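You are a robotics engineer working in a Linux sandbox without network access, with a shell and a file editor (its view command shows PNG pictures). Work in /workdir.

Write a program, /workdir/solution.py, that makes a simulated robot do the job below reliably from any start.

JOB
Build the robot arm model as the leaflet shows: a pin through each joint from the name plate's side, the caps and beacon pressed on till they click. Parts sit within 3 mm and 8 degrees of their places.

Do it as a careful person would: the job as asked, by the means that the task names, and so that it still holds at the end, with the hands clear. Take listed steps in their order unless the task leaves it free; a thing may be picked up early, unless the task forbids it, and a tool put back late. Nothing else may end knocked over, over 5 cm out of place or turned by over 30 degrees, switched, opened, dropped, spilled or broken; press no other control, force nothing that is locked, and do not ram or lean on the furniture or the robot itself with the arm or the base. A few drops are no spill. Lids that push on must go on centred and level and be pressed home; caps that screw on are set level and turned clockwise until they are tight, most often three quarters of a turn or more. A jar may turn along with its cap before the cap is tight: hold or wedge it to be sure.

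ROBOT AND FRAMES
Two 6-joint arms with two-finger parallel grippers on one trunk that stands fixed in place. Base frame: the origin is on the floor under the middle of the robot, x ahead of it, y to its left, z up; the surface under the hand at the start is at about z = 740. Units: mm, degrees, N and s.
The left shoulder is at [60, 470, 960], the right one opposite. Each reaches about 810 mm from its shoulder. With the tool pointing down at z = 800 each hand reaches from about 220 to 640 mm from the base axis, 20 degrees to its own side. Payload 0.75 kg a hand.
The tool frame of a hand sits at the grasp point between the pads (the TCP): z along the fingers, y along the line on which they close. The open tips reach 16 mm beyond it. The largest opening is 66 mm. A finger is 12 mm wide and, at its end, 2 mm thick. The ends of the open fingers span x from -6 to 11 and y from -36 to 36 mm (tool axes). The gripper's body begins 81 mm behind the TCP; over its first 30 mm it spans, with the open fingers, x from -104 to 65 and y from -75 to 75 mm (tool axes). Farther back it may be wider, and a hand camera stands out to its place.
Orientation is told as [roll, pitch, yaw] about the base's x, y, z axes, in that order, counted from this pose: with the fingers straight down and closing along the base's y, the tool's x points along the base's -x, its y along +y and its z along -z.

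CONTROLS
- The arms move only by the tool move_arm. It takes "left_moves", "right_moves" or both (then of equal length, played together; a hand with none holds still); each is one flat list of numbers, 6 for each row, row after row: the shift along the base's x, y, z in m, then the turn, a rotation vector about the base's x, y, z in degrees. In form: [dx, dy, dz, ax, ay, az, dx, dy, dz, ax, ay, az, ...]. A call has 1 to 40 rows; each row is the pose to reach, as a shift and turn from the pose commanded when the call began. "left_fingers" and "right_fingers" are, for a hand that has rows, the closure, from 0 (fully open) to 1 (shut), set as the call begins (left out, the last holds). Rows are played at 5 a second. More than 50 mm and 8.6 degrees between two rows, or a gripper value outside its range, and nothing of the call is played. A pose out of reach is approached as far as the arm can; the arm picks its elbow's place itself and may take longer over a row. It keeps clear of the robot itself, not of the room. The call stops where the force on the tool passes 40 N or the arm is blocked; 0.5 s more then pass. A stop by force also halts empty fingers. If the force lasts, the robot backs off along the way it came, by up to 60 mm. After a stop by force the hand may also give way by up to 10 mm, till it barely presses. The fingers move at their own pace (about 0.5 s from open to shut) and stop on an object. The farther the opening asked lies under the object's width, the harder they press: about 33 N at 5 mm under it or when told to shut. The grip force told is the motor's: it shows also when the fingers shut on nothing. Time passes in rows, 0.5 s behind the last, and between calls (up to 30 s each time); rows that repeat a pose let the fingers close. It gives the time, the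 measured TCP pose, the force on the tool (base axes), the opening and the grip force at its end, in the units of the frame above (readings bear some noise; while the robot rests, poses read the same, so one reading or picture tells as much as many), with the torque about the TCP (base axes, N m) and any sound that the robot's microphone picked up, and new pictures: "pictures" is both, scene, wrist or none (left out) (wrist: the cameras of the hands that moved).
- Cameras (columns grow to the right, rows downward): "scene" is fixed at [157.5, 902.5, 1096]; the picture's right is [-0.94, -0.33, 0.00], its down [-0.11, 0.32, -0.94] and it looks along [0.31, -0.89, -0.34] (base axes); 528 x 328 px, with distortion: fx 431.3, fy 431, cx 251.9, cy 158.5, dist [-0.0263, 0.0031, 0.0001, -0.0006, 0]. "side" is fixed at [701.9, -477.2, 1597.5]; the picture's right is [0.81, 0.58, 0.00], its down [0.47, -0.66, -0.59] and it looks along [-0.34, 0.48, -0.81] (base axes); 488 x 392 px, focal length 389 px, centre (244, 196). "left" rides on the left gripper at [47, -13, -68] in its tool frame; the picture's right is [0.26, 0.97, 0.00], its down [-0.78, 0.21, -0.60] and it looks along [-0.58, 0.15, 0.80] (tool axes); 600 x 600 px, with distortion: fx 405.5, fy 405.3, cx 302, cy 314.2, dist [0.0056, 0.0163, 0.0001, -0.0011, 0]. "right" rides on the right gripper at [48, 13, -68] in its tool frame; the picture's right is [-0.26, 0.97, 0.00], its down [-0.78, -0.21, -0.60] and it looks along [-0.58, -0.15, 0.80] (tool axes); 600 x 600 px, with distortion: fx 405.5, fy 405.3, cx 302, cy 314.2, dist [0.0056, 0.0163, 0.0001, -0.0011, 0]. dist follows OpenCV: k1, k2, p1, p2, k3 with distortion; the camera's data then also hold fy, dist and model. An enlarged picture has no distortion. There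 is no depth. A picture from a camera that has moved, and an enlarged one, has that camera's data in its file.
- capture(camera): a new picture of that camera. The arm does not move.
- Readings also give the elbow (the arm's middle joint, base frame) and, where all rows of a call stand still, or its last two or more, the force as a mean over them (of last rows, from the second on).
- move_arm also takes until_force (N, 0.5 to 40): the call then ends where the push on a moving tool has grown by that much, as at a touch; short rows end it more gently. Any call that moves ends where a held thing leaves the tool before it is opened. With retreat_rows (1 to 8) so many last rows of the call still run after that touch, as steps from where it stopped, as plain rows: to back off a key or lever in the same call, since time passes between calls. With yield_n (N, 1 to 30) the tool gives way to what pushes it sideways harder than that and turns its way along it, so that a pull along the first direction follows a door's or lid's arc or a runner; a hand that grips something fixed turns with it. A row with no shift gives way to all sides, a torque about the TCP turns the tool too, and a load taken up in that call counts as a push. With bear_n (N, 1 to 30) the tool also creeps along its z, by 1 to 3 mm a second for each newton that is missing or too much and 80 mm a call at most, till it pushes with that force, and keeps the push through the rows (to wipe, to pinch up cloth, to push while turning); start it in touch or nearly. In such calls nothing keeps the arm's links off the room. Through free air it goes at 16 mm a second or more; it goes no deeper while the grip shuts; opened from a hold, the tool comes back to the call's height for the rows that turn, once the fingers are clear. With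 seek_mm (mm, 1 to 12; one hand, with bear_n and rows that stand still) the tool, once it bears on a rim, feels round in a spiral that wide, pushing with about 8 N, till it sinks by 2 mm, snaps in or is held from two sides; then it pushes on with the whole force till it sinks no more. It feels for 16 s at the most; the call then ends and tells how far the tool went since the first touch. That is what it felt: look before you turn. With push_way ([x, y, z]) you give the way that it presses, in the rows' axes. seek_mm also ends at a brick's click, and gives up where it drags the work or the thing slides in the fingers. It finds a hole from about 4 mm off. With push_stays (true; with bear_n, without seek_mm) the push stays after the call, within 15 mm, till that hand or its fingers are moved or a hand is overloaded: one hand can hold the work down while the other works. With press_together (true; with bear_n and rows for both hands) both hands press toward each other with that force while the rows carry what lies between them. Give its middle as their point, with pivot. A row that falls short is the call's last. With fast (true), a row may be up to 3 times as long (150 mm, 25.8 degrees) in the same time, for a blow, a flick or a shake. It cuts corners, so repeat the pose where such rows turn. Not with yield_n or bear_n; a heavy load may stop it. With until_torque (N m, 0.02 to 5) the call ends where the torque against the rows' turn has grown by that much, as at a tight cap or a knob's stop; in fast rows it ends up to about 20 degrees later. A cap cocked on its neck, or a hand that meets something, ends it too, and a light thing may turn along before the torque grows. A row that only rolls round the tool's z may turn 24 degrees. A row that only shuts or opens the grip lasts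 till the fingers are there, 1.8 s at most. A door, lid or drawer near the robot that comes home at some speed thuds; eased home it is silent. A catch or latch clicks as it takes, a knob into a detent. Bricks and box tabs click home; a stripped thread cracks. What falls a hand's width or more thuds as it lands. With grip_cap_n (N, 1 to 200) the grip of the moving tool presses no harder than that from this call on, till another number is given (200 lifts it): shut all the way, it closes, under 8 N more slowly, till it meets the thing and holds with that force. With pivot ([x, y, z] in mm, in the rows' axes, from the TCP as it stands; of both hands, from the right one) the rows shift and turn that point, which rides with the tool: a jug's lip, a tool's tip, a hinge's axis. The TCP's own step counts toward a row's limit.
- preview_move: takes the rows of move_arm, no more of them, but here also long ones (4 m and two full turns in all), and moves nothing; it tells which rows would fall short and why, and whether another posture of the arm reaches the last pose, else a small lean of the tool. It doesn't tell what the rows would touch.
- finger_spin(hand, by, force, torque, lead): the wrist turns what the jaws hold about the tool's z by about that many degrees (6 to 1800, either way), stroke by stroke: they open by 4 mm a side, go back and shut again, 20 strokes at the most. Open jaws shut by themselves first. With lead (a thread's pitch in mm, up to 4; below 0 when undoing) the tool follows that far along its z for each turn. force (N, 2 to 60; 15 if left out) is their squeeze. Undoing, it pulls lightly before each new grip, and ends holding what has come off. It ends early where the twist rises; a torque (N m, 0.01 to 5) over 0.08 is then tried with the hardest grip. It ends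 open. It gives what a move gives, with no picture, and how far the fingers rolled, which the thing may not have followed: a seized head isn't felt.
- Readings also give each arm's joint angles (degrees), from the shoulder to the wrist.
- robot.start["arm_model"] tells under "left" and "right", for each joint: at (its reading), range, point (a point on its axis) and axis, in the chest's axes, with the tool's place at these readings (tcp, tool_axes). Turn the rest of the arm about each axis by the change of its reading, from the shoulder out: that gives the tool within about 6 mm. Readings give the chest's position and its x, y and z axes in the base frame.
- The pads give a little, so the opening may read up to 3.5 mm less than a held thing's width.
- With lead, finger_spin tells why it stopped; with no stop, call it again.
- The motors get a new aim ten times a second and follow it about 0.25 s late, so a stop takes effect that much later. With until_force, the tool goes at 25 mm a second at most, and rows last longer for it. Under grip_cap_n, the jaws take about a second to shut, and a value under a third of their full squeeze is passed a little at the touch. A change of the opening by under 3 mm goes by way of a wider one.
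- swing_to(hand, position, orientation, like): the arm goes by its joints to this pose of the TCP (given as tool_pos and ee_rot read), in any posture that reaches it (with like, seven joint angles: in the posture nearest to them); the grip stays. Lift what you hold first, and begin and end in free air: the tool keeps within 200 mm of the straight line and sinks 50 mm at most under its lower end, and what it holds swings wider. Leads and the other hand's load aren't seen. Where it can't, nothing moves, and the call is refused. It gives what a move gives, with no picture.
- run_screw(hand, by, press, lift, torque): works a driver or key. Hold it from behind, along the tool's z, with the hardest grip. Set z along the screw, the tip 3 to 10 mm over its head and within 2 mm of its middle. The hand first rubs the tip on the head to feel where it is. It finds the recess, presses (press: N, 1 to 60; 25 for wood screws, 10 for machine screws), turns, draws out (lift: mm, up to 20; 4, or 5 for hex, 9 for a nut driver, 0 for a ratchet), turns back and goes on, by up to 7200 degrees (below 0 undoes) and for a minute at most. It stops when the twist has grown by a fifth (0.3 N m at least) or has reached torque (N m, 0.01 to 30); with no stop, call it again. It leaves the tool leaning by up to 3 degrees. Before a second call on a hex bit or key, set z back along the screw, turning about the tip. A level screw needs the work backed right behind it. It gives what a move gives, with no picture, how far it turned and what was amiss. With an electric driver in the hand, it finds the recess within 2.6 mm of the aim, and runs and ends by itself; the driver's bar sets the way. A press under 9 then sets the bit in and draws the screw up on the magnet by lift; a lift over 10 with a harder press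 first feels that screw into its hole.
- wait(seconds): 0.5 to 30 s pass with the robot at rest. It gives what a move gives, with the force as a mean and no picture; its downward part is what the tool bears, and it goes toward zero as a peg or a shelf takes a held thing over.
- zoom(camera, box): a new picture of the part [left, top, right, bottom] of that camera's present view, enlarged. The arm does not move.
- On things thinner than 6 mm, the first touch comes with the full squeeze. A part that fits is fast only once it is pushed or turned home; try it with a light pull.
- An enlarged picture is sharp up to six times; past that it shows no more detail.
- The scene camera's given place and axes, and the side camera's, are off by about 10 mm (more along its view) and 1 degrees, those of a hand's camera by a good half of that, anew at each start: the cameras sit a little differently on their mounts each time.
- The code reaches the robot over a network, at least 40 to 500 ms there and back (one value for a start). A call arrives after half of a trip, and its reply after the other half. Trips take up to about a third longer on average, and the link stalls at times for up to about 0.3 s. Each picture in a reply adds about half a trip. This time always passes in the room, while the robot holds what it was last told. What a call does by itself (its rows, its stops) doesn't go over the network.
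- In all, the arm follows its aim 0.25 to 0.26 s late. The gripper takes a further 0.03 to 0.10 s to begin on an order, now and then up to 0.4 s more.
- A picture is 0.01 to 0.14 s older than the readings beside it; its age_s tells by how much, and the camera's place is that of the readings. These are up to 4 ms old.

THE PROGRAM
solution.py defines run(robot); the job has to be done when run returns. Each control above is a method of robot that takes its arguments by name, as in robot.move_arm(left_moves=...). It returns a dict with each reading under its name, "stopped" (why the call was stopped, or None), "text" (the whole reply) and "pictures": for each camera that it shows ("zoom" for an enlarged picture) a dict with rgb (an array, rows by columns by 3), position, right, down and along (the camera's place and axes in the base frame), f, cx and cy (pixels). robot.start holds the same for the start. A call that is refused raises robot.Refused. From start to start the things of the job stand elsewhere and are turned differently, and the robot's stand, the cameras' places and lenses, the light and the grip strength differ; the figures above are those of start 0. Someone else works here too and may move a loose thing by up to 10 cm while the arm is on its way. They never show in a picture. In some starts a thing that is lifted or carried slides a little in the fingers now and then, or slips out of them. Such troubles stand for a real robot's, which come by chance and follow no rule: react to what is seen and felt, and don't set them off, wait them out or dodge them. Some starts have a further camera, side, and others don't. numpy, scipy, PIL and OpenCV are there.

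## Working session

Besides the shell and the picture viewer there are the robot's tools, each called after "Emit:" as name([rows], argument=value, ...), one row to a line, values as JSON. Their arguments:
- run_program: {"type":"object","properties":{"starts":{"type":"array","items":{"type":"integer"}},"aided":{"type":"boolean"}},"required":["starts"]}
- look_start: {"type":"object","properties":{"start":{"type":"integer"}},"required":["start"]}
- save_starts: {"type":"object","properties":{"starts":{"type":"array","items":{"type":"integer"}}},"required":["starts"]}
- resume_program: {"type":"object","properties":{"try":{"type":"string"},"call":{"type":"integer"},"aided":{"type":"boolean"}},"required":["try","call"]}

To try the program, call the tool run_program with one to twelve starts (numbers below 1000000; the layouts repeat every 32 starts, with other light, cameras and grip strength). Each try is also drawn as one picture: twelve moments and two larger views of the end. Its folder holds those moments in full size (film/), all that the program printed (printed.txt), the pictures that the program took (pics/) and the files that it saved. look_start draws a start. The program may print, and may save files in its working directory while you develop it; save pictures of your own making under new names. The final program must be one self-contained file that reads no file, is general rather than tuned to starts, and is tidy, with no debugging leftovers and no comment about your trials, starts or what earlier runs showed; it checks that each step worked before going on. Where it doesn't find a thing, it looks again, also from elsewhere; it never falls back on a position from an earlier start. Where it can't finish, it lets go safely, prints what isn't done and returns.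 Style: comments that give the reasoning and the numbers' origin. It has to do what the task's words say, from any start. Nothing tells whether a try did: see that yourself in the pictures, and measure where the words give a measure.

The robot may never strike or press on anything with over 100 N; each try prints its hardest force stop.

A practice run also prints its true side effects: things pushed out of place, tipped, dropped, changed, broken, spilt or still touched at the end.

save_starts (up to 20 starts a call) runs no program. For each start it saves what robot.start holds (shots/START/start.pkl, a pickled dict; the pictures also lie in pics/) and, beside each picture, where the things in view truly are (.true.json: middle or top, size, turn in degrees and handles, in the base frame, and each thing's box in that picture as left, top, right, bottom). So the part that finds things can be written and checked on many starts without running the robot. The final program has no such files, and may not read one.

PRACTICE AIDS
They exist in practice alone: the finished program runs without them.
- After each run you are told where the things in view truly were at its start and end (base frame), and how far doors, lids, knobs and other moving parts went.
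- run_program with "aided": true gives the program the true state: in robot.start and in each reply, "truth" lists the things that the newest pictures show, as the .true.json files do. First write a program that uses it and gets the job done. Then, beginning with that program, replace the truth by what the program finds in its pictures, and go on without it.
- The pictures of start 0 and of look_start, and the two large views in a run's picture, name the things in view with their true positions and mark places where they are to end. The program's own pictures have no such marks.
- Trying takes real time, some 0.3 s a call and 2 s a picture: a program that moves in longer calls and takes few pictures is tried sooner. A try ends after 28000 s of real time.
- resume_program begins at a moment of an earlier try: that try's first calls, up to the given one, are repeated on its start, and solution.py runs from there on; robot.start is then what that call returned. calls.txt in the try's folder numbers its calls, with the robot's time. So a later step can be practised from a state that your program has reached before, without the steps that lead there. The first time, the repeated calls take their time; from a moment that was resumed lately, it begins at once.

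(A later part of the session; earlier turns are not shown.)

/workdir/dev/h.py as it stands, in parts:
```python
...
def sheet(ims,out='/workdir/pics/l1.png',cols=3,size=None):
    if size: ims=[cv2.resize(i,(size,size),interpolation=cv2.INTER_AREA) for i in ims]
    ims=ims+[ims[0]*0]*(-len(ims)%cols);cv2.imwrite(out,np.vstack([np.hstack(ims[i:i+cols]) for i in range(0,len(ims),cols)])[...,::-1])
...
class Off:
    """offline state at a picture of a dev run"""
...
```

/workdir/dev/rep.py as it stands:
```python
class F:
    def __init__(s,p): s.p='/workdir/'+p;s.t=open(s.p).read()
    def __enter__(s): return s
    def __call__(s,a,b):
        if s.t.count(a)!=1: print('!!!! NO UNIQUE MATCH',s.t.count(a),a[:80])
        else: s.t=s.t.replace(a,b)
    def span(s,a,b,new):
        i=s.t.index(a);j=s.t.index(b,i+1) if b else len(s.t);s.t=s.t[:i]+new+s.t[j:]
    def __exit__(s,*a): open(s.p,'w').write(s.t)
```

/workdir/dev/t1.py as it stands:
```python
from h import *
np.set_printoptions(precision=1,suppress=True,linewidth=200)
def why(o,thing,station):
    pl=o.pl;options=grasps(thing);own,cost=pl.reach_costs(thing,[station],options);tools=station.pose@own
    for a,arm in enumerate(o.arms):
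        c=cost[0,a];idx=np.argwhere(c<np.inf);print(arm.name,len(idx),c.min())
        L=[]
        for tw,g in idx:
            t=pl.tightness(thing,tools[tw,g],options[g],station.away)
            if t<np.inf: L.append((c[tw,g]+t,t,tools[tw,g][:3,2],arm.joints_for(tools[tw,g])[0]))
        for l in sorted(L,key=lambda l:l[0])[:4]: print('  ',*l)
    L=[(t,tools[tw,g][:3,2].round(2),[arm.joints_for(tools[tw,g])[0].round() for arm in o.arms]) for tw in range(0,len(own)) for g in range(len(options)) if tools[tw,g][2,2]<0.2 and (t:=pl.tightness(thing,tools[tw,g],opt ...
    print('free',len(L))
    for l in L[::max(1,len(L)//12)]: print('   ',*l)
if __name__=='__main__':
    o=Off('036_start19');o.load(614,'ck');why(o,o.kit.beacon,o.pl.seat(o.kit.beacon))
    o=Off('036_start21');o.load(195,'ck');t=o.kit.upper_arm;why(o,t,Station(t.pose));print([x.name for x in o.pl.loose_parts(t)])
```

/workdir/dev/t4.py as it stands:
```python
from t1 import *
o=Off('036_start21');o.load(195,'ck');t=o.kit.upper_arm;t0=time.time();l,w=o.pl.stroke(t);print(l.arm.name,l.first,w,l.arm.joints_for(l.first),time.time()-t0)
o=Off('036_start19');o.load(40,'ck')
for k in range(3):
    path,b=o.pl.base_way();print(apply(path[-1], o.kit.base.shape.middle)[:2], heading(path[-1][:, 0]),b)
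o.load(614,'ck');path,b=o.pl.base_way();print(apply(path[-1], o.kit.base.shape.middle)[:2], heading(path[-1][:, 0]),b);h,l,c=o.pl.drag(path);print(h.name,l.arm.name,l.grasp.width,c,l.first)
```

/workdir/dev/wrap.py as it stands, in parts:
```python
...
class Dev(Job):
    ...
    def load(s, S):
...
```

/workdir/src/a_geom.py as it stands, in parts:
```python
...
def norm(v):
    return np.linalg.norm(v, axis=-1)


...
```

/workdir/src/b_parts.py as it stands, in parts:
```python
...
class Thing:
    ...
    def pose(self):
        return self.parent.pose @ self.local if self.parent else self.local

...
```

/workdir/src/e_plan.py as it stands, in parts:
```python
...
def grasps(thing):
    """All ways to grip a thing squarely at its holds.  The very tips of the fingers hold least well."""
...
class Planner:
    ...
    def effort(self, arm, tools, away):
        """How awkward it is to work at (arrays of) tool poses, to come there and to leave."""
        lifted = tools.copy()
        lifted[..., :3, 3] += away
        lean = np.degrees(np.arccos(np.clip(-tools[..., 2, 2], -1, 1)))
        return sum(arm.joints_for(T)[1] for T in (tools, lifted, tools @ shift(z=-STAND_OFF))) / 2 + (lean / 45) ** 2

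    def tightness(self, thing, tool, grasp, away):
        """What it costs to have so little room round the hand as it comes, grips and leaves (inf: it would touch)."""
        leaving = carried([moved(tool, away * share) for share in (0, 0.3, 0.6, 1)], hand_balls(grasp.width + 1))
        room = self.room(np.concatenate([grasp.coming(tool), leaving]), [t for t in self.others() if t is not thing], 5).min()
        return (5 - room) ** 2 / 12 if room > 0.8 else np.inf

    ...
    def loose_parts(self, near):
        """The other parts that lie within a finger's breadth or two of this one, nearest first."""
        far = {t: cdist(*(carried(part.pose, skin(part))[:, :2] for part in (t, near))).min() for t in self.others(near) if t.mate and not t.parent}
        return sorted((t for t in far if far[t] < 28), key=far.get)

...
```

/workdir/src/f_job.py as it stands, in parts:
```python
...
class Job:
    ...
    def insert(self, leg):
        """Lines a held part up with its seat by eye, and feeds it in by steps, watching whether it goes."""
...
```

```bash
cd /workdir && grep -v "   look" runs/038_start21/log.txt | cut -c1-140 | head -40
```

```text
195 0s CHECKPOINT upper arm cpu 1
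195 0s locate upper arm
200 405s CHECKPOINT upper arm cpu 1
200 405s plan upper arm [] []
206 424s stroke [0.8 0.4 7.4] [-5.1 -0.4 -5.1 -0.  -0.4  0.2]
207 428s stroke [ 8.2 -6.1 -1.5] [-6.8  1.5 -4.5  0.2 -0.9  0.2]
207 428s CHECKPOINT upper arm cpu 9
207 428s locate upper arm
213 442s CHECKPOINT upper arm cpu 10
213 442s plan upper arm [] []
213 442s aside upper arm left 12
222 468s grip upper arm [-0.5 -1.6  1.9  0.5  0.2 -0.3] 21.0
224 471s stray upper arm 36 [ 1.8  6.9  0.4 -8.4  1.7  6.9]
231 490s CHECKPOINT upper arm cpu 19
231 490s plan upper arm [inf, inf, 7.0] [('left', 22, 1, 60), ('right', 22, 70, 40)]
239 506s grip upper arm [-1.2 -0.  -0.4 -0.1 -0.2  0.2] 20.9
248 524s grip upper arm [ 0.4  0.3  0.6  0.1 -0.1 -0.1] 21.3
257 551s at [-0.4 -0.5 53.8] [-0.   0.   0.3] [-2.5 -7.5 -0.6]
260 554s at [ 0.5 -0.5 36.9] [-0.  -0.2  0.2] [-3.5 -9.2  1. ]
263 561s at [ 0.4 -0.2 22.5] [ 0.1 -0.3 -0. ] [-1.4 -2.4  0.7]
266 568s at [ 0.4 -0.1  9.5] [0.2 0.2 0.3] [ 2.3  7.  -0.6]
269 574s at [ 0.   0.3 -0.5] [ 0.3 -0.   0.5] [-0.3 -1.4  4.1]
274 581s sits upper arm [-0.8  0.1  0.2  0.1 -1.   0.1]
274 581s CHECKPOINT shoulder pin cpu 27
274 581s Traceback (most recent call last):
  File "solution.py", line 2330, in run
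    try: script(job)
         ~~~~~~^^^^^
  File "solution.py", line 2339, in script
    job.build(); job.stand_clear(); job.say('DONE')
    ~~~~~~~~~^^
  File "solution.py", line 2219, in build
    self.step(part, shaken)#DEV
    ~~~~~~~~~^^^^^^^^^^^^^^
  File "solution.py", line 2306, in step
    if s.shakes > MAXSHAKE or s.px.n > MAXCALL or os.path.exists('/workdir/STOP'): raise RuntimeError('dev stop')
                                                                                   ^^^^^^^^^^^^^^^^^^^^^^^^^^^^^^
RuntimeError: dev stop

274 581s CHECKPOINT end cpu 27
```

```bash
cd /workdir/dev; cat > t6.py <<'EOF'
from t1 import *
import collections
for run,n in (('036_start19',614),('036_start12',661),('036_start16',676)):
  o=Off(run);o.load(n,'ck');C=collections.Counter()
  for h in (o.kit.base,o.kit.shoulder,o.kit.cube,o.kit.upper_arm):
   for tw in h.twins:
    for g in grasps(h):
        T=h.pose@tw@g.tool
        if T[2,2]<0.1 and min(o.pl.effort(a,T,0*Z) for a in o.arms)<np.inf:
            C[h.name,g.width,o.pl.tightness(h,T,g,0*Z)<np.inf]+=1
  print([(k[:2],v) for k,v in C.items() if k[2]])
EOF
python t6.py
```

```text
[(('cube', 22), 10), (('upper arm', 20.2), 35)]
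[(('base', 28.8), 1), (('cube', 22), 14), (('upper arm', 20.2), 34)]Traceback (most recent call last):
  File "/workdir/dev/t6.py", line 4, in <module>
    o=Off(run);o.load(n,'ck');C=collections.Counter()
               ~~~~~~^^^^^^^^
  File "/workdir/dev/h.py", line 33, in load
    S=s.S=pickle.load(open(f'{s.run}/{kind}/{n}.pkl','rb'));N=s.N;s.B.P=S['P'].astype(float)
                      ~~~~^^^^^^^^^^^^^^^^^^^^^^^^^^^^^^^^
FileNotFoundError: [Errno 2] No such file or directory: '/workdir/runs/036_start16/ck/676.pkl'
```

```bash
cd /workdir && cat > /tmp/e.py <<'EOF'
import sys; sys.path.insert(0,'/workdir/dev')
from rep import F
with F('src/b_parts.py') as r:
    r("""((0, 0, 32), Y, 20, 0), ((45, -46.1, 20), Y, 11.8, 6), ((116, 0, 19), Y, 28.8, 6)]
                          + [""","""((0, 0, 32), Y, 20, 0)] + [""")
with F('src/e_plan.py') as r:
    r("""        for handle in (t for t in (base, self.kit.shoulder) if base in t.chain):
            for arm, grasp in itertools.product(self.arms, grasps(handle)):
                effort = np.maximum.accumulate(self.effort(arm, moves @ handle.pose @ grasp.tool, 0 * Z))
                choices.append(((effort + grasp.cost)[1:] - 12 * np.arange(1, len(moves)) / len(path), handle, arm, grasp))
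        for costs, handle, arm, grasp in sorted(choices, key=lambda c: c[0].min()):
            tools = moves @ handle.pose @ grasp.tool
""","""        for handle in (t for t in (base, self.kit.shoulder, self.kit.cube) if base in t.chain):
            for arm, twin, grasp in itertools.product(self.arms, handle.twins[:2], grasps(handle)):
                tools = moves @ handle.pose @ twin @ grasp.tool
                effort = np.maximum.accumulate(self.effort(arm, tools, 0 * Z)) + grasp.cost + 6 * (handle is self.kit.cube)
                choices.append((effort[1:] - 12 * np.arange(1, len(moves)) / len(path), handle, arm, grasp, tools))
        for costs, handle, arm, grasp, tools in sorted(choices, key=lambda c: c[0].min()):
""")
EOF
python /tmp/e.py; cd dev;  python t4.py | tail -5; cd .. && dev/go - 0 7 1700 >/dev/null
```

```text
[366.5 -51.2] -113.2046952857521 []
cube right 22 6 [[  -0.6   -0.2    0.8  369.5]
 [  -0.1    1.     0.2 -101.6]
 [  -0.8   -0.    -0.6  779. ]
 [   0.     0.     0.     1. ]]
```

Emit:
run_program(starts=[23,24,25,26,27,28,29,30,31,51,35,36], aided=true)

```text
start 23: the program ran to its end; ended at 1518 s after 757 calls; force stops 0; side effects: none; picture: runs/039_start23/film.png
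truly, at the start (base frame, mm): model base middle [359.0, -51.0, 760.0], turned -40.0 degrees; pale green base ring middle [626.0, 242.0, 745.0], turned -91.0 degrees; green shoulder middle [632.0, 130.0, 769.0], turned 176.0 degrees; model motor middle [583.0, 35.0, 754.0], turned 154.0 degrees; cream upper arm middle [566.0, 411.0, 747.0], turned -56.0 degrees; green forearm middle [379.0, 288.0, 765.0], turned -158.0 degrees; steel counterweight middle [656.0, -380.0, 747.0], turned -178.0 degrees; cream gripper head middle [366.0, 168.0, 753.0], turned -180.0 degrees; orange finger middle [476.0, 128.0, 774.0], turned -88.0 degrees; orange finger middle [529.0, 130.0, 774.0], turned -88.0 degrees; black joint pin middle [383.0, -236.0, 757.0], turned -87.0 degrees; black joint pin middle [385.0, -284.0, 757.0], turned -87.0 degrees; black joint pin middle [387.0, -332.0, 757.0], turned -87.0 degrees; yellow cube middle [532.0, 20.0, 751.0], turned -124.0 degrees; green name plate middle [414.0, -385.0, 761.0], turned 3.0 degrees; blue pin cap middle [440.0, -233.0, 757.0], turned -87.0 degrees
truly, at the end (base frame, mm): model base middle [393.0, -55.0, 760.0], turned -113.0 degrees; pale green base ring middle [414.0, -26.0, 759.0], turned -21.0 degrees; green shoulder middle [420.0, -13.0, 793.0], turned -113.0 degrees; model motor middle [430.0, 12.0, 795.0], turned 39.0 degrees; cream upper arm middle [418.0, -18.0, 850.0], turned -113.0 degrees; green forearm middle [412.0, -32.0, 895.0], turned -113.0 degrees; steel counterweight middle [435.0, 23.0, 921.0], turned -171.0 degrees; cream gripper head middle [378.0, -111.0, 889.0], turned -113.0 degrees; orange finger middle [375.0, -118.0, 882.0], turned -113.0 degrees; orange finger middle [367.0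, -138.0, 880.0], turned -113.0 degrees; black joint pin middle [420.0, -9.0, 896.0], turned -113.0 degrees; black joint pin middle [413.0, -25.0, 803.0], turned -113.0 degrees; yellow cube middle [371.0, -126.0, 765.0], turned 157.0 degrees; green name plate middle [414.0, -386.0, 761.0], turned 2.0 degrees; red beacon middle [395.0, 28.0, 767.0], turned 108.0 degrees; link board middle [483.0, 216.0, 770.0], turned -88.0 degrees
                          ^^^^^^^^^^^^^^^^^^^^^^^^^^^^^^
RuntimeError: dev stop

start 24: the program ran to its end; ended at 1579 s after 784 calls; force stops 0; side effects: none; picture: runs/039_start24/film.png
truly, at the start (base frame, mm): model base middle [571.0, -5.0, 760.0], turned -151.0 degrees; pale green base ring middle [689.0, 341.0, 745.0], turned -155.0 degrees; green shoulder middle [617.0, 205.0, 769.0], turned -82.0 degrees; model motor middle [332.0, -108.0, 754.0], turned -90.0 degrees; cream upper arm middle [481.0, 309.0, 753.0], turned 143.0 degrees; green forearm middle [382.0, 34.0, 761.0], turned -111.0 degrees; steel counterweight middle [536.0, -421.0, 747.0], turned -129.0 degrees; cream gripper head middle [539.0, 390.0, 756.0], turned 104.0 degrees; orange finger middle [480.0, 168.0, 774.0], turned -92.0 degrees; orange finger middle [533.0, 166.0, 774.0], turned -92.0 degrees; black joint pin middle [470.0, -172.0, 757.0], turned -78.0 degrees; black joint pin middle [480.0, -219.0, 757.0], turned -78.0 degrees; black joint pin middle [490.0, -266.0, 757.0], turned -78.0 degrees; yellow cube middle [734.0, -342.0, 751.0], turned -84.0 degrees; green name plate middle [525.0, -314.0, 761.0], turned 12.0 degrees; blue pin cap middle [525.0, -160.0, 757.0], turned -78.0 degrees
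truly, at the end (base frame, mm): model base middle [387.0, 21.0, 760.0], turned -107.0 degrees; pale green base ring middle [406.0, 52.0, 759.0], turned 86.0 degrees; green shoulder middle [409.0, 66.0, 793.0], turned -106.0 degrees; model motor middle [417.0, 92.0, 795.0], turned -117.0 degrees; cream upper arm middle [408.0, 61.0, 850.0], turned -106.0 degrees; green forearm middle [404.0, 46.0, 895.0], turned -106.0 degrees; steel counterweight middle [420.0, 103.0, 921.0], turned 51.0 degrees; cream gripper head middle [380.0, -37.0, 889.0], turned -106.0 degrees; orange finger middle [378.0, -43.0, 882.0], turned -106.0 degrees; orange finger middle [372.0, -64.0, 880.0], turned -106.0 degrees; black joint pin middle [385.0, -15.0, 887.0], turned -106.0 degrees; black joint pin middle [409.0, 69.0, 896.0], turned -106.0 degrees; black joint pin middle [404.0, 52.0, 803.0], turned -106.0 degrees; yellow cube middle [374.0, -52.0, 765.0], turned -107.0 degrees; green name plate middle [342.0, 6.0, 769.0], turned -107.0 degrees; blue pin cap middle [405.0, -20.0, 887.0], turned -106.0 degrees

start 25: the program ran to its end; ended at 1424 s after 706 calls; force stops 0; side effects: none; picture: runs/039_start25/film.png
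truly, at the start (base frame, mm): model base middle [412.0, -75.0, 760.0], turned 9.0 degrees; pale green base ring middle [328.0, 344.0, 745.0], turned -86.0 degrees; green shoulder middle [632.0, 352.0, 769.0], turned -90.0 degrees; model motor middle [669.0, -343.0, 754.0], turned 177.0 degrees; cream upper arm middle [532.0, 392.0, 747.0], turned -41.0 degrees; green forearm middle [583.0, -71.0, 761.0], turned 74.0 degrees; steel counterweight middle [504.0, -181.0, 747.0], turned 97.0 degrees; cream gripper head middle [596.0, 104.0, 753.0], turned -127.0 degrees; orange finger middle [472.0, 134.0, 774.0], turned -90.0 degrees; orange finger middle [525.0, 134.0, 774.0], turned -90.0 degrees; black joint pin middle [373.0, -212.0, 757.0], turned -119.0 degrees; black joint pin middle [350.0, -254.0, 757.0], turned -119.0 degrees; black joint pin middle [327.0, -296.0, 757.0], turned -119.0 degrees; yellow cube middle [621.0, -413.0, 751.0], turned -128.0 degrees; green name plate middle [323.0, -355.0, 761.0], turned -29.0 degrees; blue pin cap middle [423.0, -239.0, 757.0], turned -119.0 degrees
truly, at the end (base frame, mm): model base middle [369.0, -18.0, 760.0], turned -102.0 degrees; pale green base ring middle [385.0, 14.0, 759.0], turned 67.0 degrees; green shoulder middle [387.0, 28.0, 793.0], turned -101.0 degrees; model motor middle [392.0, 55.0, 795.0], turned -89.0 degrees; cream upper arm middle [386.0, 23.0, 850.0], turned -101.0 degrees; green forearm middle [384.0, 8.0, 895.0], turned -101.0 degrees; steel counterweight middle [395.0, 67.0, 921.0], turned 101.0 degrees; cream gripper head middle [367.0, -77.0, 889.0], turned -101.0 degrees; orange finger middle [366.0, -83.0, 882.0], turned -101.0 degrees; orange finger middle [362.0, -105.0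, 880.0], turned -100.0 degrees; black joint pin middle [371.0, -54.0, 887.0], turned -101.0 degrees; black joint pin middle [387.0, 32.0, 896.0], turned -101.0 degrees; black joint pin middle [383.0, 15.0, 803.0], turned -101.0 degrees; yellow cube middle [361.0, -92.0, 765.0], turned 78.0 degrees; green name plate middle [326.0, -37.0, 769.0], turned 78.0 degrees; blue pin cap middle [391.0, -58.0, 887.0], turned -101.0 degrees

start 26: the program ran to its end; ended at 433 s after 152 calls; force stops 0; side effects: none; picture: runs/039_start26/film.png
truly, at the start (base frame, mm): model base middle [571.0, -119.0, 760.0], turned -32.0 degrees; pale green base ring middle [707.0, 224.0, 745.0], turned -66.0 degrees; green shoulder middle [667.0, 88.0, 769.0], turned 95.0 degrees; model motor middle [631.0, -360.0, 754.0], turned 82.0 degrees; cream upper arm middle [359.0, 191.0, 747.0], turned 84.0 degrees; green forearm middle [373.0, -54.0, 761.0], turned -149.0 degrees; steel counterweight middle [634.0, -488.0, 747.0], turned 180.0 degrees; cream gripper head middle [535.0, 209.0, 759.0], turned 26.0 degrees; orange finger middle [535.0, 88.0, 774.0], turned -90.0 degrees; orange finger middle [588.0, 88.0, 774.0], turned -90.0 degrees; black joint pin middle [494.0, -273.0, 757.0], turned -89.0 degrees; black joint pin middle [495.0, -321.0, 757.0], turned -89.0 degrees; black joint pin middle [496.0, -369.0, 757.0], turned -89.0 degrees; yellow cube middle [599.0, 30.0, 751.0], turned -174.0 degrees; green name plate middle [522.0, -422.0, 761.0], turned 1.0 degrees; blue pin cap middle [550.0, -272.0, 757.0], turned -89.0 degrees
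truly, at the end (base frame, mm): model base middle [363.0, -13.0, 760.0], turned -98.0 degrees; pale green base ring middle [375.0, 21.0, 759.0], turned -133.0 degrees; green shoulder middle [667.0, 88.0, 769.0], turned 95.0 degrees; model motor middle [631.0, -360.0, 754.0], turned 82.0 degrees; cream upper arm middle [359.0, 191.0, 747.0], turned 84.0 degrees; green forearm middle [367.0, -329.0, 761.0], turned -1.0 degrees; steel counterweight middle [634.0, -488.0, 747.0], turned 180.0 degrees; cream gripper head middle [535.0, 209.0, 759.0], turned 26.0 degrees; orange finger middle [535.0, 88.0, 774.0], turned -90.0 degrees; orange finger middle [588.0, 88.0, 774.0], turned -90.0 degrees; black joint pin middle [494.0, -273.0, 757.0], turned -89.0 degrees; black joint pin middle [495.0, -321.0, 757.0], turned -89.0 degrees; black joint pin middle [496.0, -369.0, 757.0], turned -89.0 degrees; yellow cube middle [599.0, 30.0, 751.0], turned -174.0 degrees; green name plate middle [522.0, -422.0, 761.0], turned 1.0 degrees; blue pin cap middle [550.0, -272.0, 757.0], turned -89.0 degrees
                          ^^^^^^^^^^^^^^^^^^^^^^^^^^^^^^
RuntimeError: dev stop

start 27: the program ran to its end; ended at 1824 s after 843 calls; force stops 0; side effects: none; picture: runs/039_start27/film.png
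truly, at the start (base frame, mm): model base middle [495.0, -6.0, 760.0], turned -163.0 degrees; pale green base ring middle [478.0, 461.0, 745.0], turned 94.0 degrees; green shoulder middle [756.0, 291.0, 769.0], turned 90.0 degrees; model motor middle [635.0, -225.0, 754.0], turned -96.0 degrees; cream upper arm middle [290.0, 263.0, 747.0], turned 23.0 degrees; green forearm middle [536.0, 207.0, 764.0], turned 16.0 degrees; steel counterweight middle [725.0, -415.0, 747.0], turned -157.0 degrees; cream gripper head middle [544.0, 383.0, 760.0], turned -141.0 degrees; orange finger middle [485.0, 138.0, 774.0], turned -90.0 degrees; orange finger middle [538.0, 138.0, 774.0], turned -90.0 degrees; black joint pin middle [462.0, -206.0, 757.0], turned -74.0 degrees; black joint pin middle [475.0, -252.0, 757.0], turned -74.0 degrees; black joint pin middle [489.0, -298.0, 757.0], turned -74.0 degrees; yellow cube middle [645.0, -118.0, 751.0], turned 63.0 degrees; green name plate middle [528.0, -343.0, 761.0], turned 16.0 degrees; blue pin cap middle [516.0, -190.0, 757.0], turned -74.0 degrees
truly, at the end (base frame, mm): model base middle [368.0, -19.0, 760.0], turned -102.0 degrees; pale green base ring middle [384.0, 13.0, 759.0], turned 178.0 degrees; green shoulder middle [386.0, 27.0, 793.0], turned -102.0 degrees; model motor middle [391.0, 53.0, 795.0], turned -21.0 degrees; cream upper arm middle [385.0, 22.0, 850.0], turned 78.0 degrees; green forearm middle [382.0, 7.0, 895.0], turned -102.0 degrees; steel counterweight middle [394.0, 66.0, 921.0], turned -103.0 degrees; cream gripper head middle [365.0, -78.0, 889.0], turned -102.0 degrees; orange finger middle [364.0, -85.0, 882.0], turned -102.0 degrees; orange finger middle [360.0, -106.0, 880.0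], turned -101.0 degrees; black joint pin middle [369.0, -55.0, 887.0], turned -101.0 degrees; black joint pin middle [386.0, 31.0, 896.0], turned -102.0 degrees; black joint pin middle [382.0, 13.0, 803.0], turned -102.0 degrees; yellow cube middle [360.0, -93.0, 765.0], turned 78.0 degrees; green name plate middle [325.0, -37.0, 769.0], turned 78.0 degrees; blue pin cap middle [389.0, -59.0, 887.0], turned -102.0 degrees

start 28: the program ran to its end; ended at 1851 s after 789 calls; force stops 0; side effects: none; picture: runs/039_start28/film.png
truly, at the start (base frame, mm): model base middle [501.0, -109.0, 760.0], turned -85.0 degrees; pale green base ring middle [641.0, 218.0, 745.0], turned -6.0 degrees; green shoulder middle [553.0, 109.0, 769.0], turned -86.0 degrees; model motor middle [370.0, -28.0, 754.0], turned -70.0 degrees; cream upper arm middle [299.0, 101.0, 752.0], turned -100.0 degrees; green forearm middle [405.0, 320.0, 761.0], turned -174.0 degrees; steel counterweight middle [618.0, -389.0, 747.0], turned 89.0 degrees; cream gripper head middle [716.0, 220.0, 753.0], turned 87.0 degrees; orange finger middle [373.0, 64.0, 774.0], turned -96.0 degrees; orange finger middle [425.0, 58.0, 774.0], turned -96.0 degrees; black joint pin middle [439.0, -273.0, 757.0], turned -87.0 degrees; black joint pin middle [442.0, -321.0, 757.0], turned -87.0 degrees; black joint pin middle [444.0, -368.0, 757.0], turned -87.0 degrees; yellow cube middle [648.0, -262.0, 751.0], turned 101.0 degrees; green name plate middle [472.0, -421.0, 761.0], turned 3.0 degrees; blue pin cap middle [496.0, -270.0, 757.0], turned -87.0 degrees
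truly, at the end (base frame, mm): model base middle [380.0, -70.0, 760.0], turned -100.0 degrees; pale green base ring middle [394.0, -37.0, 759.0], turned 33.0 degrees; green shoulder middle [396.0, -23.0, 793.0], turned -99.0 degrees; model motor middle [401.0, 3.0, 795.0], turned -121.0 degrees; cream upper arm middle [396.0, -28.0, 850.0], turned 81.0 degrees; green forearm middle [394.0, -43.0, 895.0], turned -99.0 degrees; steel counterweight middle [403.0, 16.0, 921.0], turned 73.0 degrees; cream gripper head middle [380.0, -129.0, 889.0], turned -99.0 degrees; orange finger middle [380.0, -135.0, 882.0], turned 81.0 degrees; orange finger middle [376.0, -157.0, 880.0], turned 81.0 degrees; black joint pin middle [383.0, -106.0, 887.0], turned -99.0 degrees; black joint pin middle [396.0, -19.0, 896.0], turned -99.0 degrees; black joint pin middle [393.0, -37.0, 803.0], turned -99.0 degrees; yellow cube middle [375.0, -144.0, 765.0], turned -10.0 degrees; green name plate middle [338.0, -89.0, 769.0], turned 80.0 degrees; blue pin cap middle [403.0, -109.0, 887.0], turned -99.0 degrees

start 29: the program ran to its end; ended at 1606 s after 727 calls; force stops 0; side effects: none; picture: runs/039_start29/film.png
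truly, at the start (base frame, mm): model base middle [482.0, -8.0, 760.0], turned -88.0 degrees; pale green base ring middle [410.0, 416.0, 745.0], turned -32.0 degrees; green shoulder middle [664.0, 204.0, 769.0], turned 100.0 degrees; model motor middle [649.0, -424.0, 754.0], turned 177.0 degrees; cream upper arm middle [513.0, 263.0, 753.0], turned 60.0 degrees; green forearm middle [294.0, 61.0, 761.0], turned 123.0 degrees; steel counterweight middle [615.0, -90.0, 747.0], turned -28.0 degrees; cream gripper head middle [579.0, -2.0, 753.0], turned -131.0 degrees; orange finger middle [485.0, 138.0, 774.0], turned -90.0 degrees; orange finger middle [538.0, 138.0, 774.0], turned -90.0 degrees; black joint pin middle [443.0, -253.0, 757.0], turned -85.0 degrees; black joint pin middle [447.0, -301.0, 757.0], turned -85.0 degrees; black joint pin middle [451.0, -349.0, 757.0], turned -85.0 degrees; yellow cube middle [383.0, -122.0, 751.0], turned 26.0 degrees; green name plate middle [480.0, -400.0, 761.0], turned 5.0 degrees; blue pin cap middle [500.0, -248.0, 757.0], turned -85.0 degrees
truly, at the end (base frame, mm): model base middle [369.0, -16.0, 760.0], turned -102.0 degrees; pale green base ring middle [384.0, 17.0, 759.0], turned 36.0 degrees; green shoulder middle [386.0, 31.0, 793.0], turned -101.0 degrees; model motor middle [391.0, 57.0, 795.0], turned -21.0 degrees; cream upper arm middle [385.0, 26.0, 850.0], turned 79.0 degrees; green forearm middle [383.0, 10.0, 895.0], turned -101.0 degrees; steel counterweight middle [394.0, 69.0, 921.0], turned 0.0 degrees; cream gripper head middle [367.0, -74.0, 889.0], turned -101.0 degrees; orange finger middle [366.0, -81.0, 882.0], turned -101.0 degrees; orange finger middle [362.0, -103.0, 880.0],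 turned -101.0 degrees; black joint pin middle [371.0, -51.0, 887.0], turned -100.0 degrees; black joint pin middle [386.0, 35.0, 896.0], turned -101.0 degrees; black joint pin middle [383.0, 17.0, 803.0], turned -100.0 degrees; yellow cube middle [362.0, -90.0, 765.0], turned -12.0 degrees; green name plate middle [326.0, -35.0, 769.0], turned 78.0 degrees; blue pin cap middle [391.0, -55.0, 887.0], turned -101.0 degrees

start 30: the program ran to its end; ended at 1565 s after 567 calls; force stops 0; side effects: none; picture: runs/039_start30/film.png
truly, at the start (base frame, mm): model base middle [502.0, -48.0, 760.0], turned -87.0 degrees; pale green base ring middle [599.0, 296.0, 745.0], turned -119.0 degrees; green shoulder middle [617.0, 66.0, 769.0], turned 179.0 degrees; model motor middle [372.0, -28.0, 754.0], turned 63.0 degrees; cream upper arm middle [375.0, 198.0, 753.0], turned 99.0 degrees; green forearm middle [709.0, 325.0, 761.0], turned 6.0 degrees; steel counterweight middle [452.0, 84.0, 747.0], turned -79.0 degrees; cream gripper head middle [531.0, 159.0, 755.0], turned -135.0 degrees; orange finger middle [427.0, 145.0, 774.0], turned -92.0 degrees; orange finger middle [480.0, 144.0, 774.0], turned -92.0 degrees; black joint pin middle [445.0, -266.0, 757.0], turned -75.0 degrees; black joint pin middle [458.0, -312.0, 757.0], turned -75.0 degrees; black joint pin middle [470.0, -358.0, 757.0], turned -75.0 degrees; yellow cube middle [381.0, -164.0, 751.0], turned 14.0 degrees; green name plate middle [507.0, -404.0, 761.0], turned 15.0 degrees; blue pin cap middle [500.0, -251.0, 757.0], turned -75.0 degrees
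truly, at the end (base frame, mm): model base middle [382.0, -28.0, 760.0], turned -101.0 degrees; pale green base ring middle [397.0, 4.0, 759.0], turned 25.0 degrees; green shoulder middle [400.0, 18.0, 793.0], turned -102.0 degrees; model motor middle [406.0, 44.0, 795.0], turned 179.0 degrees; cream upper arm middle [399.0, 14.0, 850.0], turned -102.0 degrees; green forearm middle [396.0, 0.0, 895.0], turned -102.0 degrees; steel counterweight middle [452.0, 84.0, 747.0], turned -79.0 degrees; cream gripper head middle [531.0, 159.0, 755.0], turned -135.0 degrees; orange finger middle [427.0, 145.0, 774.0], turned -92.0 degrees; orange finger middle [480.0, 144.0, 774.0], turned -92.0 degrees; black joint pin middle [446.0, -266.0, 757.0], turned -75.0 degrees; black joint pin middle [400.0, 24.0, 895.0], turned -102.0 degrees; black joint pin middle [396.0, 5.0, 803.0], turned -102.0 degrees; yellow cube middle [376.0, -103.0, 765.0], turned -11.0 degrees; green name plate middle [508.0, -404.0, 761.0], turned 14.0 degrees; blue pin cap middle [500.0, -251.0, 757.0], turned -75.0 degrees
                          ^^^^^^^^^^^^^^^^^^^^^^^^^^^^^^
RuntimeError: dev stop

start 31: the program ran to its end; ended at 385 s after 178 calls; force stops 0; side effects: none; picture: runs/039_start31/film.png
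truly, at the start (base frame, mm): model base middle [442.0, 20.0, 760.0], turned 172.0 degrees; pale green base ring middle [748.0, 303.0, 745.0], turned 9.0 degrees; green shoulder middle [655.0, -16.0, 769.0], turned -53.0 degrees; model motor middle [328.0, -91.0, 754.0], turned -33.0 degrees; cream upper arm middle [613.0, 377.0, 751.0], turned 179.0 degrees; green forearm middle [298.0, 201.0, 761.0], turned -16.0 degrees; steel counterweight middle [449.0, -88.0, 747.0], turned 80.0 degrees; cream gripper head middle [712.0, 153.0, 753.0], turned -78.0 degrees; orange finger middle [564.0, 129.0, 774.0], turned -91.0 degrees; orange finger middle [617.0, 128.0, 774.0], turned -91.0 degrees; black joint pin middle [398.0, -256.0, 757.0], turned -70.0 degrees; black joint pin middle [415.0, -301.0, 757.0], turned -70.0 degrees; black joint pin middle [432.0, -346.0, 757.0], turned -70.0 degrees; yellow cube middle [627.0, -169.0, 751.0], turned -115.0 degrees; green name plate middle [474.0, -388.0, 761.0], turned 20.0 degrees; blue pin cap middle [451.0, -236.0, 757.0], turned -70.0 degrees
truly, at the end (base frame, mm): model base middle [363.0, -13.0, 760.0], turned -101.0 degrees; pale green base ring middle [377.0, 21.0, 759.0], turned -90.0 degrees; green shoulder middle [655.0, -16.0, 769.0], turned -53.0 degrees; model motor middle [343.0, -326.0, 754.0], turned -46.0 degrees; cream upper arm middle [613.0, 377.0, 751.0], turned 179.0 degrees; green forearm middle [298.0, 201.0, 761.0], turned -16.0 degrees; steel counterweight middle [449.0, -88.0, 747.0], turned 80.0 degrees; cream gripper head middle [712.0, 153.0, 753.0], turned -78.0 degrees; orange finger middle [564.0, 129.0, 774.0], turned -91.0 degrees; orange finger middle [617.0, 128.0, 774.0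], turned -91.0 degrees; black joint pin middle [398.0, -256.0, 757.0], turned -70.0 degrees; black joint pin middle [415.0, -301.0, 757.0], turned -70.0 degrees; black joint pin middle [432.0, -346.0, 757.0], turned -70.0 degrees; yellow cube middle [356.0, -87.0, 765.0], turned -11.0 degrees; green name plate middle [474.0, -388.0, 761.0], turned 20.0 degrees; blue pin cap middle [451.0, -236.0, 757.0], turned -70.0 degrees
                          ^^^^^^^^^^^^^^^^^^^^^^^^^^^^^^
RuntimeError: dev stop

start 51: the program ran to its end; ended at 1730 s after 796 calls; force stops 0; side effects: none; picture: runs/039_start51/film.png
truly, at the start (base frame, mm): model base middle [435.0, -41.0, 760.0], turned -6.0 degrees; pale green base ring middle [640.0, 190.0, 745.0], turned -122.0 degrees; green shoulder middle [595.0, -189.0, 769.0], turned 91.0 degrees; model motor middle [717.0, -366.0, 754.0], turned -148.0 degrees; cream upper arm middle [651.0, 303.0, 747.0], turned -47.0 degrees; green forearm middle [401.0, 363.0, 761.0], turned 4.0 degrees; steel counterweight middle [674.0, -509.0, 747.0], turned -95.0 degrees; cream gripper head middle [711.0, 167.0, 753.0], turned 22.0 degrees; orange finger middle [471.0, 75.0, 774.0], turned -90.0 degrees; orange finger middle [524.0, 75.0, 774.0], turned -90.0 degrees; black joint pin middle [416.0, -198.0, 757.0], turned -97.0 degrees; black joint pin middle [410.0, -246.0, 757.0], turned -97.0 degrees; black joint pin middle [404.0, -293.0, 757.0], turned -97.0 degrees; yellow cube middle [668.0, -145.0, 751.0], turned 175.0 degrees; green name plate middle [421.0, -350.0, 761.0], turned -7.0 degrees; blue pin cap middle [472.0, -205.0, 757.0], turned -97.0 degrees
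truly, at the end (base frame, mm): model base middle [368.0, -46.0, 760.0], turned -112.0 degrees; pale green base ring middle [389.0, -17.0, 759.0], turned -160.0 degrees; green shoulder middle [394.0, -4.0, 793.0], turned -111.0 degrees; model motor middle [404.0, 21.0, 795.0], turned -94.0 degrees; cream upper arm middle [392.0, -9.0, 850.0], turned 69.0 degrees; green forearm middle [386.0, -23.0, 895.0], turned -111.0 degrees; steel counterweight middle [408.0, 32.0, 921.0], turned 38.0 degrees; cream gripper head middle [355.0, -104.0, 889.0], turned -111.0 degrees; orange finger middle [352.0, -109.0, 882.0], turned -112.0 degrees; orange finger middle [345.0, -130.0, 880.0], turned 69.0 degrees; black joint pin middle [362.0, -82.0, 887.0], turned -111.0 degrees; black joint pin middle [394.0, 0.0, 896.0], turned -111.0 degrees; black joint pin middle [387.0, -17.0, 803.0], turned -111.0 degrees; yellow cube middle [347.0, -118.0, 765.0], turned 158.0 degrees; green name plate middle [322.0, -57.0, 769.0], turned -113.0 degrees; blue pin cap middle [381.0, -89.0, 887.0], turned -111.0 degrees

start 35: the program ran to its end; ended at 1844 s after 753 calls; force stops 1, the hardest at 40 N; side effects: none; picture: runs/039_start35/film.png
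truly, at the start (base frame, mm): model base middle [483.0, -8.0, 760.0], turned -179.0 degrees; pale green base ring middle [342.0, 154.0, 745.0], turned -86.0 degrees; green shoulder middle [550.0, -187.0, 769.0], turned -3.0 degrees; model motor middle [451.0, 100.0, 754.0], turned -126.0 degrees; cream upper arm middle [617.0, 70.0, 747.0], turned -101.0 degrees; green forearm middle [739.0, 285.0, 761.0], turned 156.0 degrees; steel counterweight middle [633.0, -100.0, 747.0], turned 2.0 degrees; cream gripper head middle [342.0, 266.0, 753.0], turned 172.0 degrees; orange finger middle [502.0, 161.0, 774.0], turned -88.0 degrees; orange finger middle [555.0, 162.0, 774.0], turned -88.0 degrees; black joint pin middle [322.0, -211.0, 757.0], turned -62.0 degrees; black joint pin middle [345.0, -253.0, 757.0], turned -62.0 degrees; black joint pin middle [367.0, -296.0, 757.0], turned -62.0 degrees; yellow cube middle [526.0, -388.0, 751.0], turned 99.0 degrees; green name plate middle [414.0, -332.0, 761.0], turned 28.0 degrees; blue pin cap middle [372.0, -184.0, 757.0], turned -62.0 degrees
truly, at the end (base frame, mm): model base middle [374.0, 9.0, 760.0], turned -105.0 degrees; pale green base ring middle [391.0, 41.0, 759.0], turned 41.0 degrees; green shoulder middle [395.0, 55.0, 793.0], turned -105.0 degrees; model motor middle [402.0, 81.0, 795.0], turned -124.0 degrees; cream upper arm middle [393.0, 50.0, 850.0], turned 75.0 degrees; green forearm middle [390.0, 35.0, 895.0], turned -105.0 degrees; steel counterweight middle [406.0, 92.0, 921.0], turned 45.0 degrees; cream gripper head middle [367.0, -49.0, 889.0], turned -105.0 degrees; orange finger middle [366.0, -55.0, 882.0], turned -105.0 degrees; orange finger middle [360.0, -77.0, 880.0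], turned -105.0 degrees; black joint pin middle [372.0, -26.0, 887.0], turned -105.0 degrees; black joint pin middle [395.0, 58.0, 896.0], turned -105.0 degrees; black joint pin middle [389.0, 42.0, 803.0], turned -105.0 degrees; yellow cube middle [364.0, -64.0, 765.0], turned 75.0 degrees; green name plate middle [331.0, -7.0, 769.0], turned 75.0 degrees; blue pin cap middle [392.0, -31.0, 887.0], turned -105.0 degrees

start 36: the program ran to its end; ended at 1669 s after 726 calls; force stops 0; side effects: none; picture: runs/039_start36/film.png
truly, at the start (base frame, mm): model base middle [520.0, -59.0, 760.0], turned -11.0 degrees; pale green base ring middle [712.0, 288.0, 745.0], turned 172.0 degrees; green shoulder middle [649.0, 122.0, 769.0], turned 108.0 degrees; model motor middle [657.0, -99.0, 754.0], turned 163.0 degrees; cream upper arm middle [306.0, 45.0, 747.0], turned -78.0 degrees; green forearm middle [518.0, 373.0, 763.0], turned -127.0 degrees; steel counterweight middle [739.0, -248.0, 747.0], turned 43.0 degrees; cream gripper head middle [389.0, 169.0, 753.0], turned -70.0 degrees; orange finger middle [485.0, 138.0, 774.0], turned -90.0 degrees; orange finger middle [538.0, 138.0, 774.0], turned -90.0 degrees; black joint pin middle [465.0, -232.0, 757.0], turned -93.0 degrees; black joint pin middle [463.0, -280.0, 757.0], turned -93.0 degrees; black joint pin middle [460.0, -328.0, 757.0], turned -93.0 degrees; yellow cube middle [547.0, 65.0, 751.0], turned -108.0 degrees; green name plate middle [482.0, -383.0, 761.0], turned -3.0 degrees; blue pin cap middle [521.0, -235.0, 757.0], turned -93.0 degrees
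truly, at the end (base frame, mm): model base middle [380.0, -7.0, 760.0], turned -103.0 degrees; pale green base ring middle [396.0, 25.0, 759.0], turned 102.0 degrees; green shoulder middle [399.0, 39.0, 793.0], turned -102.0 degrees; model motor middle [404.0, 65.0, 795.0], turned -164.0 degrees; cream upper arm middle [398.0, 34.0, 850.0], turned -102.0 degrees; green forearm middle [395.0, 19.0, 895.0], turned -102.0 degrees; steel counterweight middle [407.0, 77.0, 921.0], turned 91.0 degrees; cream gripper head middle [377.0, -66.0, 889.0], turned -102.0 degrees; orange finger middle [375.0, -72.0, 882.0], turned -102.0 degrees; orange finger middle [371.0, -93.0, 880.0], turned -102.0 degrees; black joint pin middle [381.0, -43.0, 887.0], turned -102.0 degrees; black joint pin middle [399.0, 43.0, 896.0], turned -102.0 degrees; black joint pin middle [395.0, 26.0, 803.0], turned -102.0 degrees; yellow cube middle [371.0, -80.0, 765.0], turned 167.0 degrees; green name plate middle [337.0, -25.0, 769.0], turned -103.0 degrees; blue pin cap middle [401.0, -47.0, 887.0], turned -102.0 degrees
```

```bash
cd /workdir; dev/sm 039 | cut -c1-700
```

```text
== 039_start23 757 1518s CHECKPOINT beacon shaken cpu 177 1
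640 beacon does not sit right;669 beacon has not clicked;697 beacon has not clicked;709 beacon has not clicked;721 beacon has not clicked;733 beacon has not clicked;744 beacon has not clicked;757 beacon has not clicked;    if s.shakes > MAXSHAKE or s.px.n > MAXCALL or os.path.exists('/wor;RuntimeError: dev stop;
== 039_start24 772 1544s CHECKPOINT base cpu 197 1
40 aside forearm left 0.0;193 STUCK;346 left arm cannot go straight there;346 left arm cannot go straight there;707 STUCK;757 name plate does not sit right;
== 039_start25 694 1384s CHECKPOINT base cpu 178 1
114 STUCK;253 STUCK;
== 039_start26 152 432s CHECKPOINT cube shaken cpu 125 1
40 aside forearm right 0.0;117 no hand gets at the cube;122 no hand gets at the cube;127 no hand gets at the cube;132 no hand gets at the cube;137 no hand gets at the cube;142 no hand gets at the cube;147 no hand gets at the cube;152 no hand gets at the cube;    if s.shakes > MAXSHAKE or s.px.n > MAXCALL or os.path.exists('/wor;RuntimeError: dev stop;
== 039_start27 831 1788s CHECKPOINT base cpu 209 1
450 STUCK;453 left arm cannot go straight there;453 left arm cannot go straight there;495 STUCK;510 STUCK;525 STUCK;540 STUCK;555 STUCK;558 gripper head does not go into its seat;
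== 039_start28 777 1814s CHECKPOINT base cpu 258 1
40 aside motor right 0.0;156 STUCK;243 STUCK;482 aside gripper head left 12;535 STUCK;
== 039_start29 715 1568s CHECKPOINT base cpu 172 1
40 aside cube right 0.0;57 aside forearm left 0.0;534 STUCK;
== 039_start30 567 1565s CHECKPOINT counterweight shaken cpu 463 1
40 aside motor left 0.0;399 STUCK;408 STUCK;442 no hand gets at the counterweight;447 no hand gets at the counterweight;467 no hand gets at the counterweight;487 no hand gets at the counterweight;507 no hand gets at the counterweight;527 no hand gets at the counterweight;547 no hand gets at the counterweight;567 no hand gets at the counterweight;    if s.shakes > MAXSHAKE or s.px.n > MAXCALL or os.path.exists('/wor;RuntimeError: dev stop;
== 039_start31 178 385s CHECKPOINT shoulder shaken cpu 78 1
40 aside motor right 0.0;143 no hand gets at the shoulder;148 no hand gets at the shoulder;153 no hand gets at the shoulder;158 no hand gets at the shoulder;163 no hand gets at the shoulder;168 no hand gets at the shoulder;173 no hand gets at the shoulder;178 no hand gets at the shoulder;    if s.shakes > MAXSHAKE or s.px.n > MAXCALL or os.path.exists('/wor;RuntimeError: dev stop;
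== 039_start35 741 1804s CHECKPOINT base cpu 219 1
642 STUCK;651 STUCK;667 right arm was stopped: stopped in row 2 (right hand): the force on;703 STUCK;
== 039_start36 714 1632s CHECKPOINT base cpu 186 1
40 aside upper arm left 0.0;273 STUCK;288 STUCK;
== 039_start51 784 1696s CHECKPOINT base cpu 240 1
111 aside cube right 12;398 STUCK;498 aside gripper head left 12;
```

```bash
cd /workdir && grep -v "   look" runs/039_start23/log.txt | awk '$1>=615 && $1<=700' | grep -v "sits [^b]" | cut -c1-120 | tr '\n' '|'; echo; grep -n "heard" runs/039_start23/replies.txt | sed 's/\(^[0-9]*\):.*heard/\1 heard/' | cut -c1-90 | tr '\n' '|'; cd dev; cat > t7.py <<'EOF'
from t1 import *
ims=[]
for run,n,name in (('039_start26',117,'cube'),('039_start30',442,'counterweight'),('039_start31',143,'shoulder')):
    o=Off(run);o.load(n,'ck');t=o.N[name];print(run,name,t.middle,t.pose[2,:3],[norm((t.middle-a.shoulder)[:2]).round() for a in o.arms],[x.name for x in o.pl.loose_parts(t)],[a.offsets for a in o.arms])
    k=[m for m in o.ns if m<=n][-2:];ims+=[cv2.imread(f'{o.run}/ov/{m}.jpg')[...,::-1] for m in k]
sheet(ims,cols=3,size=420)
EOF
python t7.py
```

```text
618 1225s grip beacon [ 0.8  0.1  0.6  0.  -0.5 -0.1] 18.6|623 1240s stray beacon 30 [ 0.4 -1.1  0.5 -0.2 -6.7 -2.8]|623 1240s at [-0.2 -2.7 27.6] [ 1.  -1.4 -0. ] [-1.2 -5.6  2.2]|626 1243s at [-1.3 -0.3 15.2] [-0.8  1.6  0. ] [-0.3  2.2  1.9]|629 1251s at [ 0.3 -0.4  1.2] [-0.8  0.3  0. ] [-0.4 -0.4  2.7]|630 1254s press 8 [-4.8 -9.   8.2] 0|631 1256s press 14 [-4.2 -6.8 10.9] 0|632 1257s press 19 [-5.5 -9.6 15.2] 0|633 1259s press 24 [ -5.5 -12.5  18.9] 0|634 1261s press 29 [ -6.3 -13.7  20.3] 0|635 1263s press 34 [ -6.7 -13.5  22.1] 0|640 1269s stray base 44 [-3.5  0.  -0.1  0.   0.1 -0. ]|640 1269s stray beacon 32 [ 2.8  0.2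  0.2  0.1  6.  -1.4]|640 1269s sits beacon [-3.1 -0.2  0.4 -0.4  4.4  0. ]|640 1269s TROUBLE the beacon does not sit right|640 1269s CHECKPOINT beacon shaken cpu 154|640 1269s locate base|645 1282s found base [372. -16. 760.] [0. 0. 1.]|656 1310s sits beacon [ 0.2  0.1  0.2  0.4 -0.6  0. ]|656 1310s CHECKPOINT beacon cpu 161|661 1327s poke beacon 0.1 30.4|663 1331s press 8 [-4.5  6.1 11.2] 0|664 1333s press 14 [-4.7 10.1 17.8] 0|665 1335s press 19 [-6.6  8.6 23. ] 0|666 1336s press 24 [-6.6  8.4 27. ] 0|667 1338s press 29 [-8.4 11.5 31.2] 0|667 1338s pressed beacon 0|669 1342s TROUBLE the beacon has not clicked|669 1342s CHECKPOINT beacon shaken cpu 163|669 1342s locate base|684 1381s sits beacon [ 0.1 -0.3 -0.3 -0.1  0.7 -0. ]|684 1381s CHECKPOINT beacon cpu 169|689 1396s poke beacon 0.4 59.4|691 1400s press 8 [-5.1  4.8 11.4] 0|692 1402s press 14 [-5.7  1.5 14.5] 0|693 1404s press 19 [-9.   5.1 20. ] 0|694 1405s press 24 [-8.9  5.5 22.6] 0|695 1407s press 29 [-12.7  10.7  33.6] 0|695 1407s pressed beacon 0|697 1411s TROUBLE the beacon has not clicked|697 1411s CHECKPOINT beacon shaken cpu 170|697 1411s CHECKPOINT beacon cpu 170|
291 heard: snap|404 heard: snap|535 heard: snap|039_start26 cube [604.4  34.9 750.2] [0. 0. 1.] [np.float64(697.0), np.float64(742.0)] [] [array([ 1.9, -0.2, -0.1, -3.4,  0.4,  1.4]), array([ 0.3, -0.1,  0.1, -0.1, -2.4, -0. ])]
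039_start30 counterweight [445.3  73.6 747. ] [0. 0. 1.] [np.float64(553.0), np.float64(666.0)] [] [array([-0.5, -0.1, -0. ,  1. ,  0.2,  0.4]), array([-1.2, -0. , -0.3,  2.5,  2.1, -0.1])]
039_start31 shoulder [660.3 -11.9 769.4] [0. 0. 1.] [np.float64(770.0), np.float64(755.0)] [] [array([ 1.3, -0.4,  0.2, -2.1, -0.3, -2. ]), array([ 0.4, -0.1, -0.1, -0.3, -2.2, -1. ])]
```

View /workdir/pics/m.png

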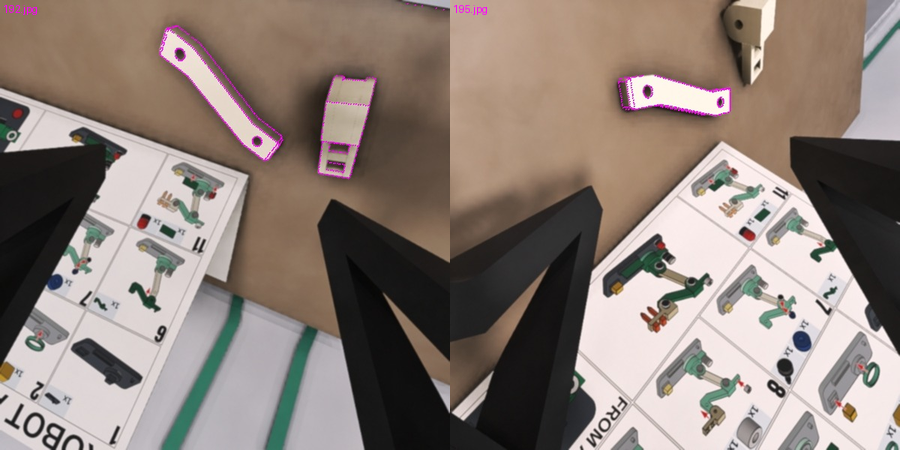

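```bash
cd /workdir && for r in runs/03[469]_start*; do echo -n "$(basename $r | cut -c3-) "; grep "plan beacon" $r/log.txt | tail -1 | sed 's/.*(//' | tr '\n' ' '; grep " press " $r/log.txt | awk '{s=s" "$4":"$(NF-1)} END {print s}' | tr -d ']' | cut -c1-100; done
```

```text
4_start0 'right', 20, 45, 45)]  8:7.7 14:11.6
4_start10 
4_start2 'right', 20, 38, 40)]  8:9.3 14:13.4 19: 24:16.8 29:19.6 34:21.3
4_start3 
4_start4 
4_start5 
4_start6 'right', 20, 40, 40)]  8:7.9 14:12.1 19:15.5 24:17.5
4_start7 'right', 20, 44, 45)]  8:9.1
4_start8 
4_start9 'right', 20, 44, 45)]  8:7.9 14:10.7 19:13.4 24:17.9
6_start11 'right', 20, 45, 45)]  8:6.9
6_start12 'left', 20, 46, 45)]  8:11.7 14:17.4 19:19.8 24:23.4 29: 34:
6_start13 'right', 20, 39, 40)]  8:8.3
6_start14 'right', 20, 39, 40)]  8:7.4
6_start15 'left', 20, 43, 40)]  8:
6_start16 'right', 20, 39, 40)]  8:7.9
6_start17 'right', 20, 46, 45)]  8:8.4
6_start18 'left', 20, 50, 50)]  8:13.5 14:17.9 19:20.6 24:22.7 29:26.7 34:29.4
6_start19 627 1364s plan beacon [] [] 
6_start20 'right', 20, 39, 40)]  8:8.6
6_start21 
6_start22 'right', 20, 39, 40)]  8:8.4
9_start23 'right', 20, 39, 40)]  8:8.2 14:10.9 19:15.2 24:18.9 29:20.3 34:22.1 8:11.2 14:17.8 19: 24: 29:31.2 8:11.4 14:14.5 19: 24:
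9_start24 'right', 20, 45, 45)]  8:7.1 14:11.9 19:13.7 24:16.3 29:19.4 34:21.9
9_start25 'right', 20, 45, 45)]  8:8.8
9_start26 
9_start27 'right', 20, 36, 40)]  8:7.3
9_start28 'right', 20, 36, 40)]  8:6.9
9_start29 'right', 20, 39, 40)]  8:8.5
9_start30 
9_start31 
9_start35 'left', 20, 40, 40)]  8:8.8 14:11.9 19:13.6 24: 8:11.2
9_start36 'right', 20, 45, 45)]  8:7.8 14:12.5 19:15.8 24: 29:20.2 34:22.4
9_start51 'right', 20, 40, 40)]  8:6.7
```

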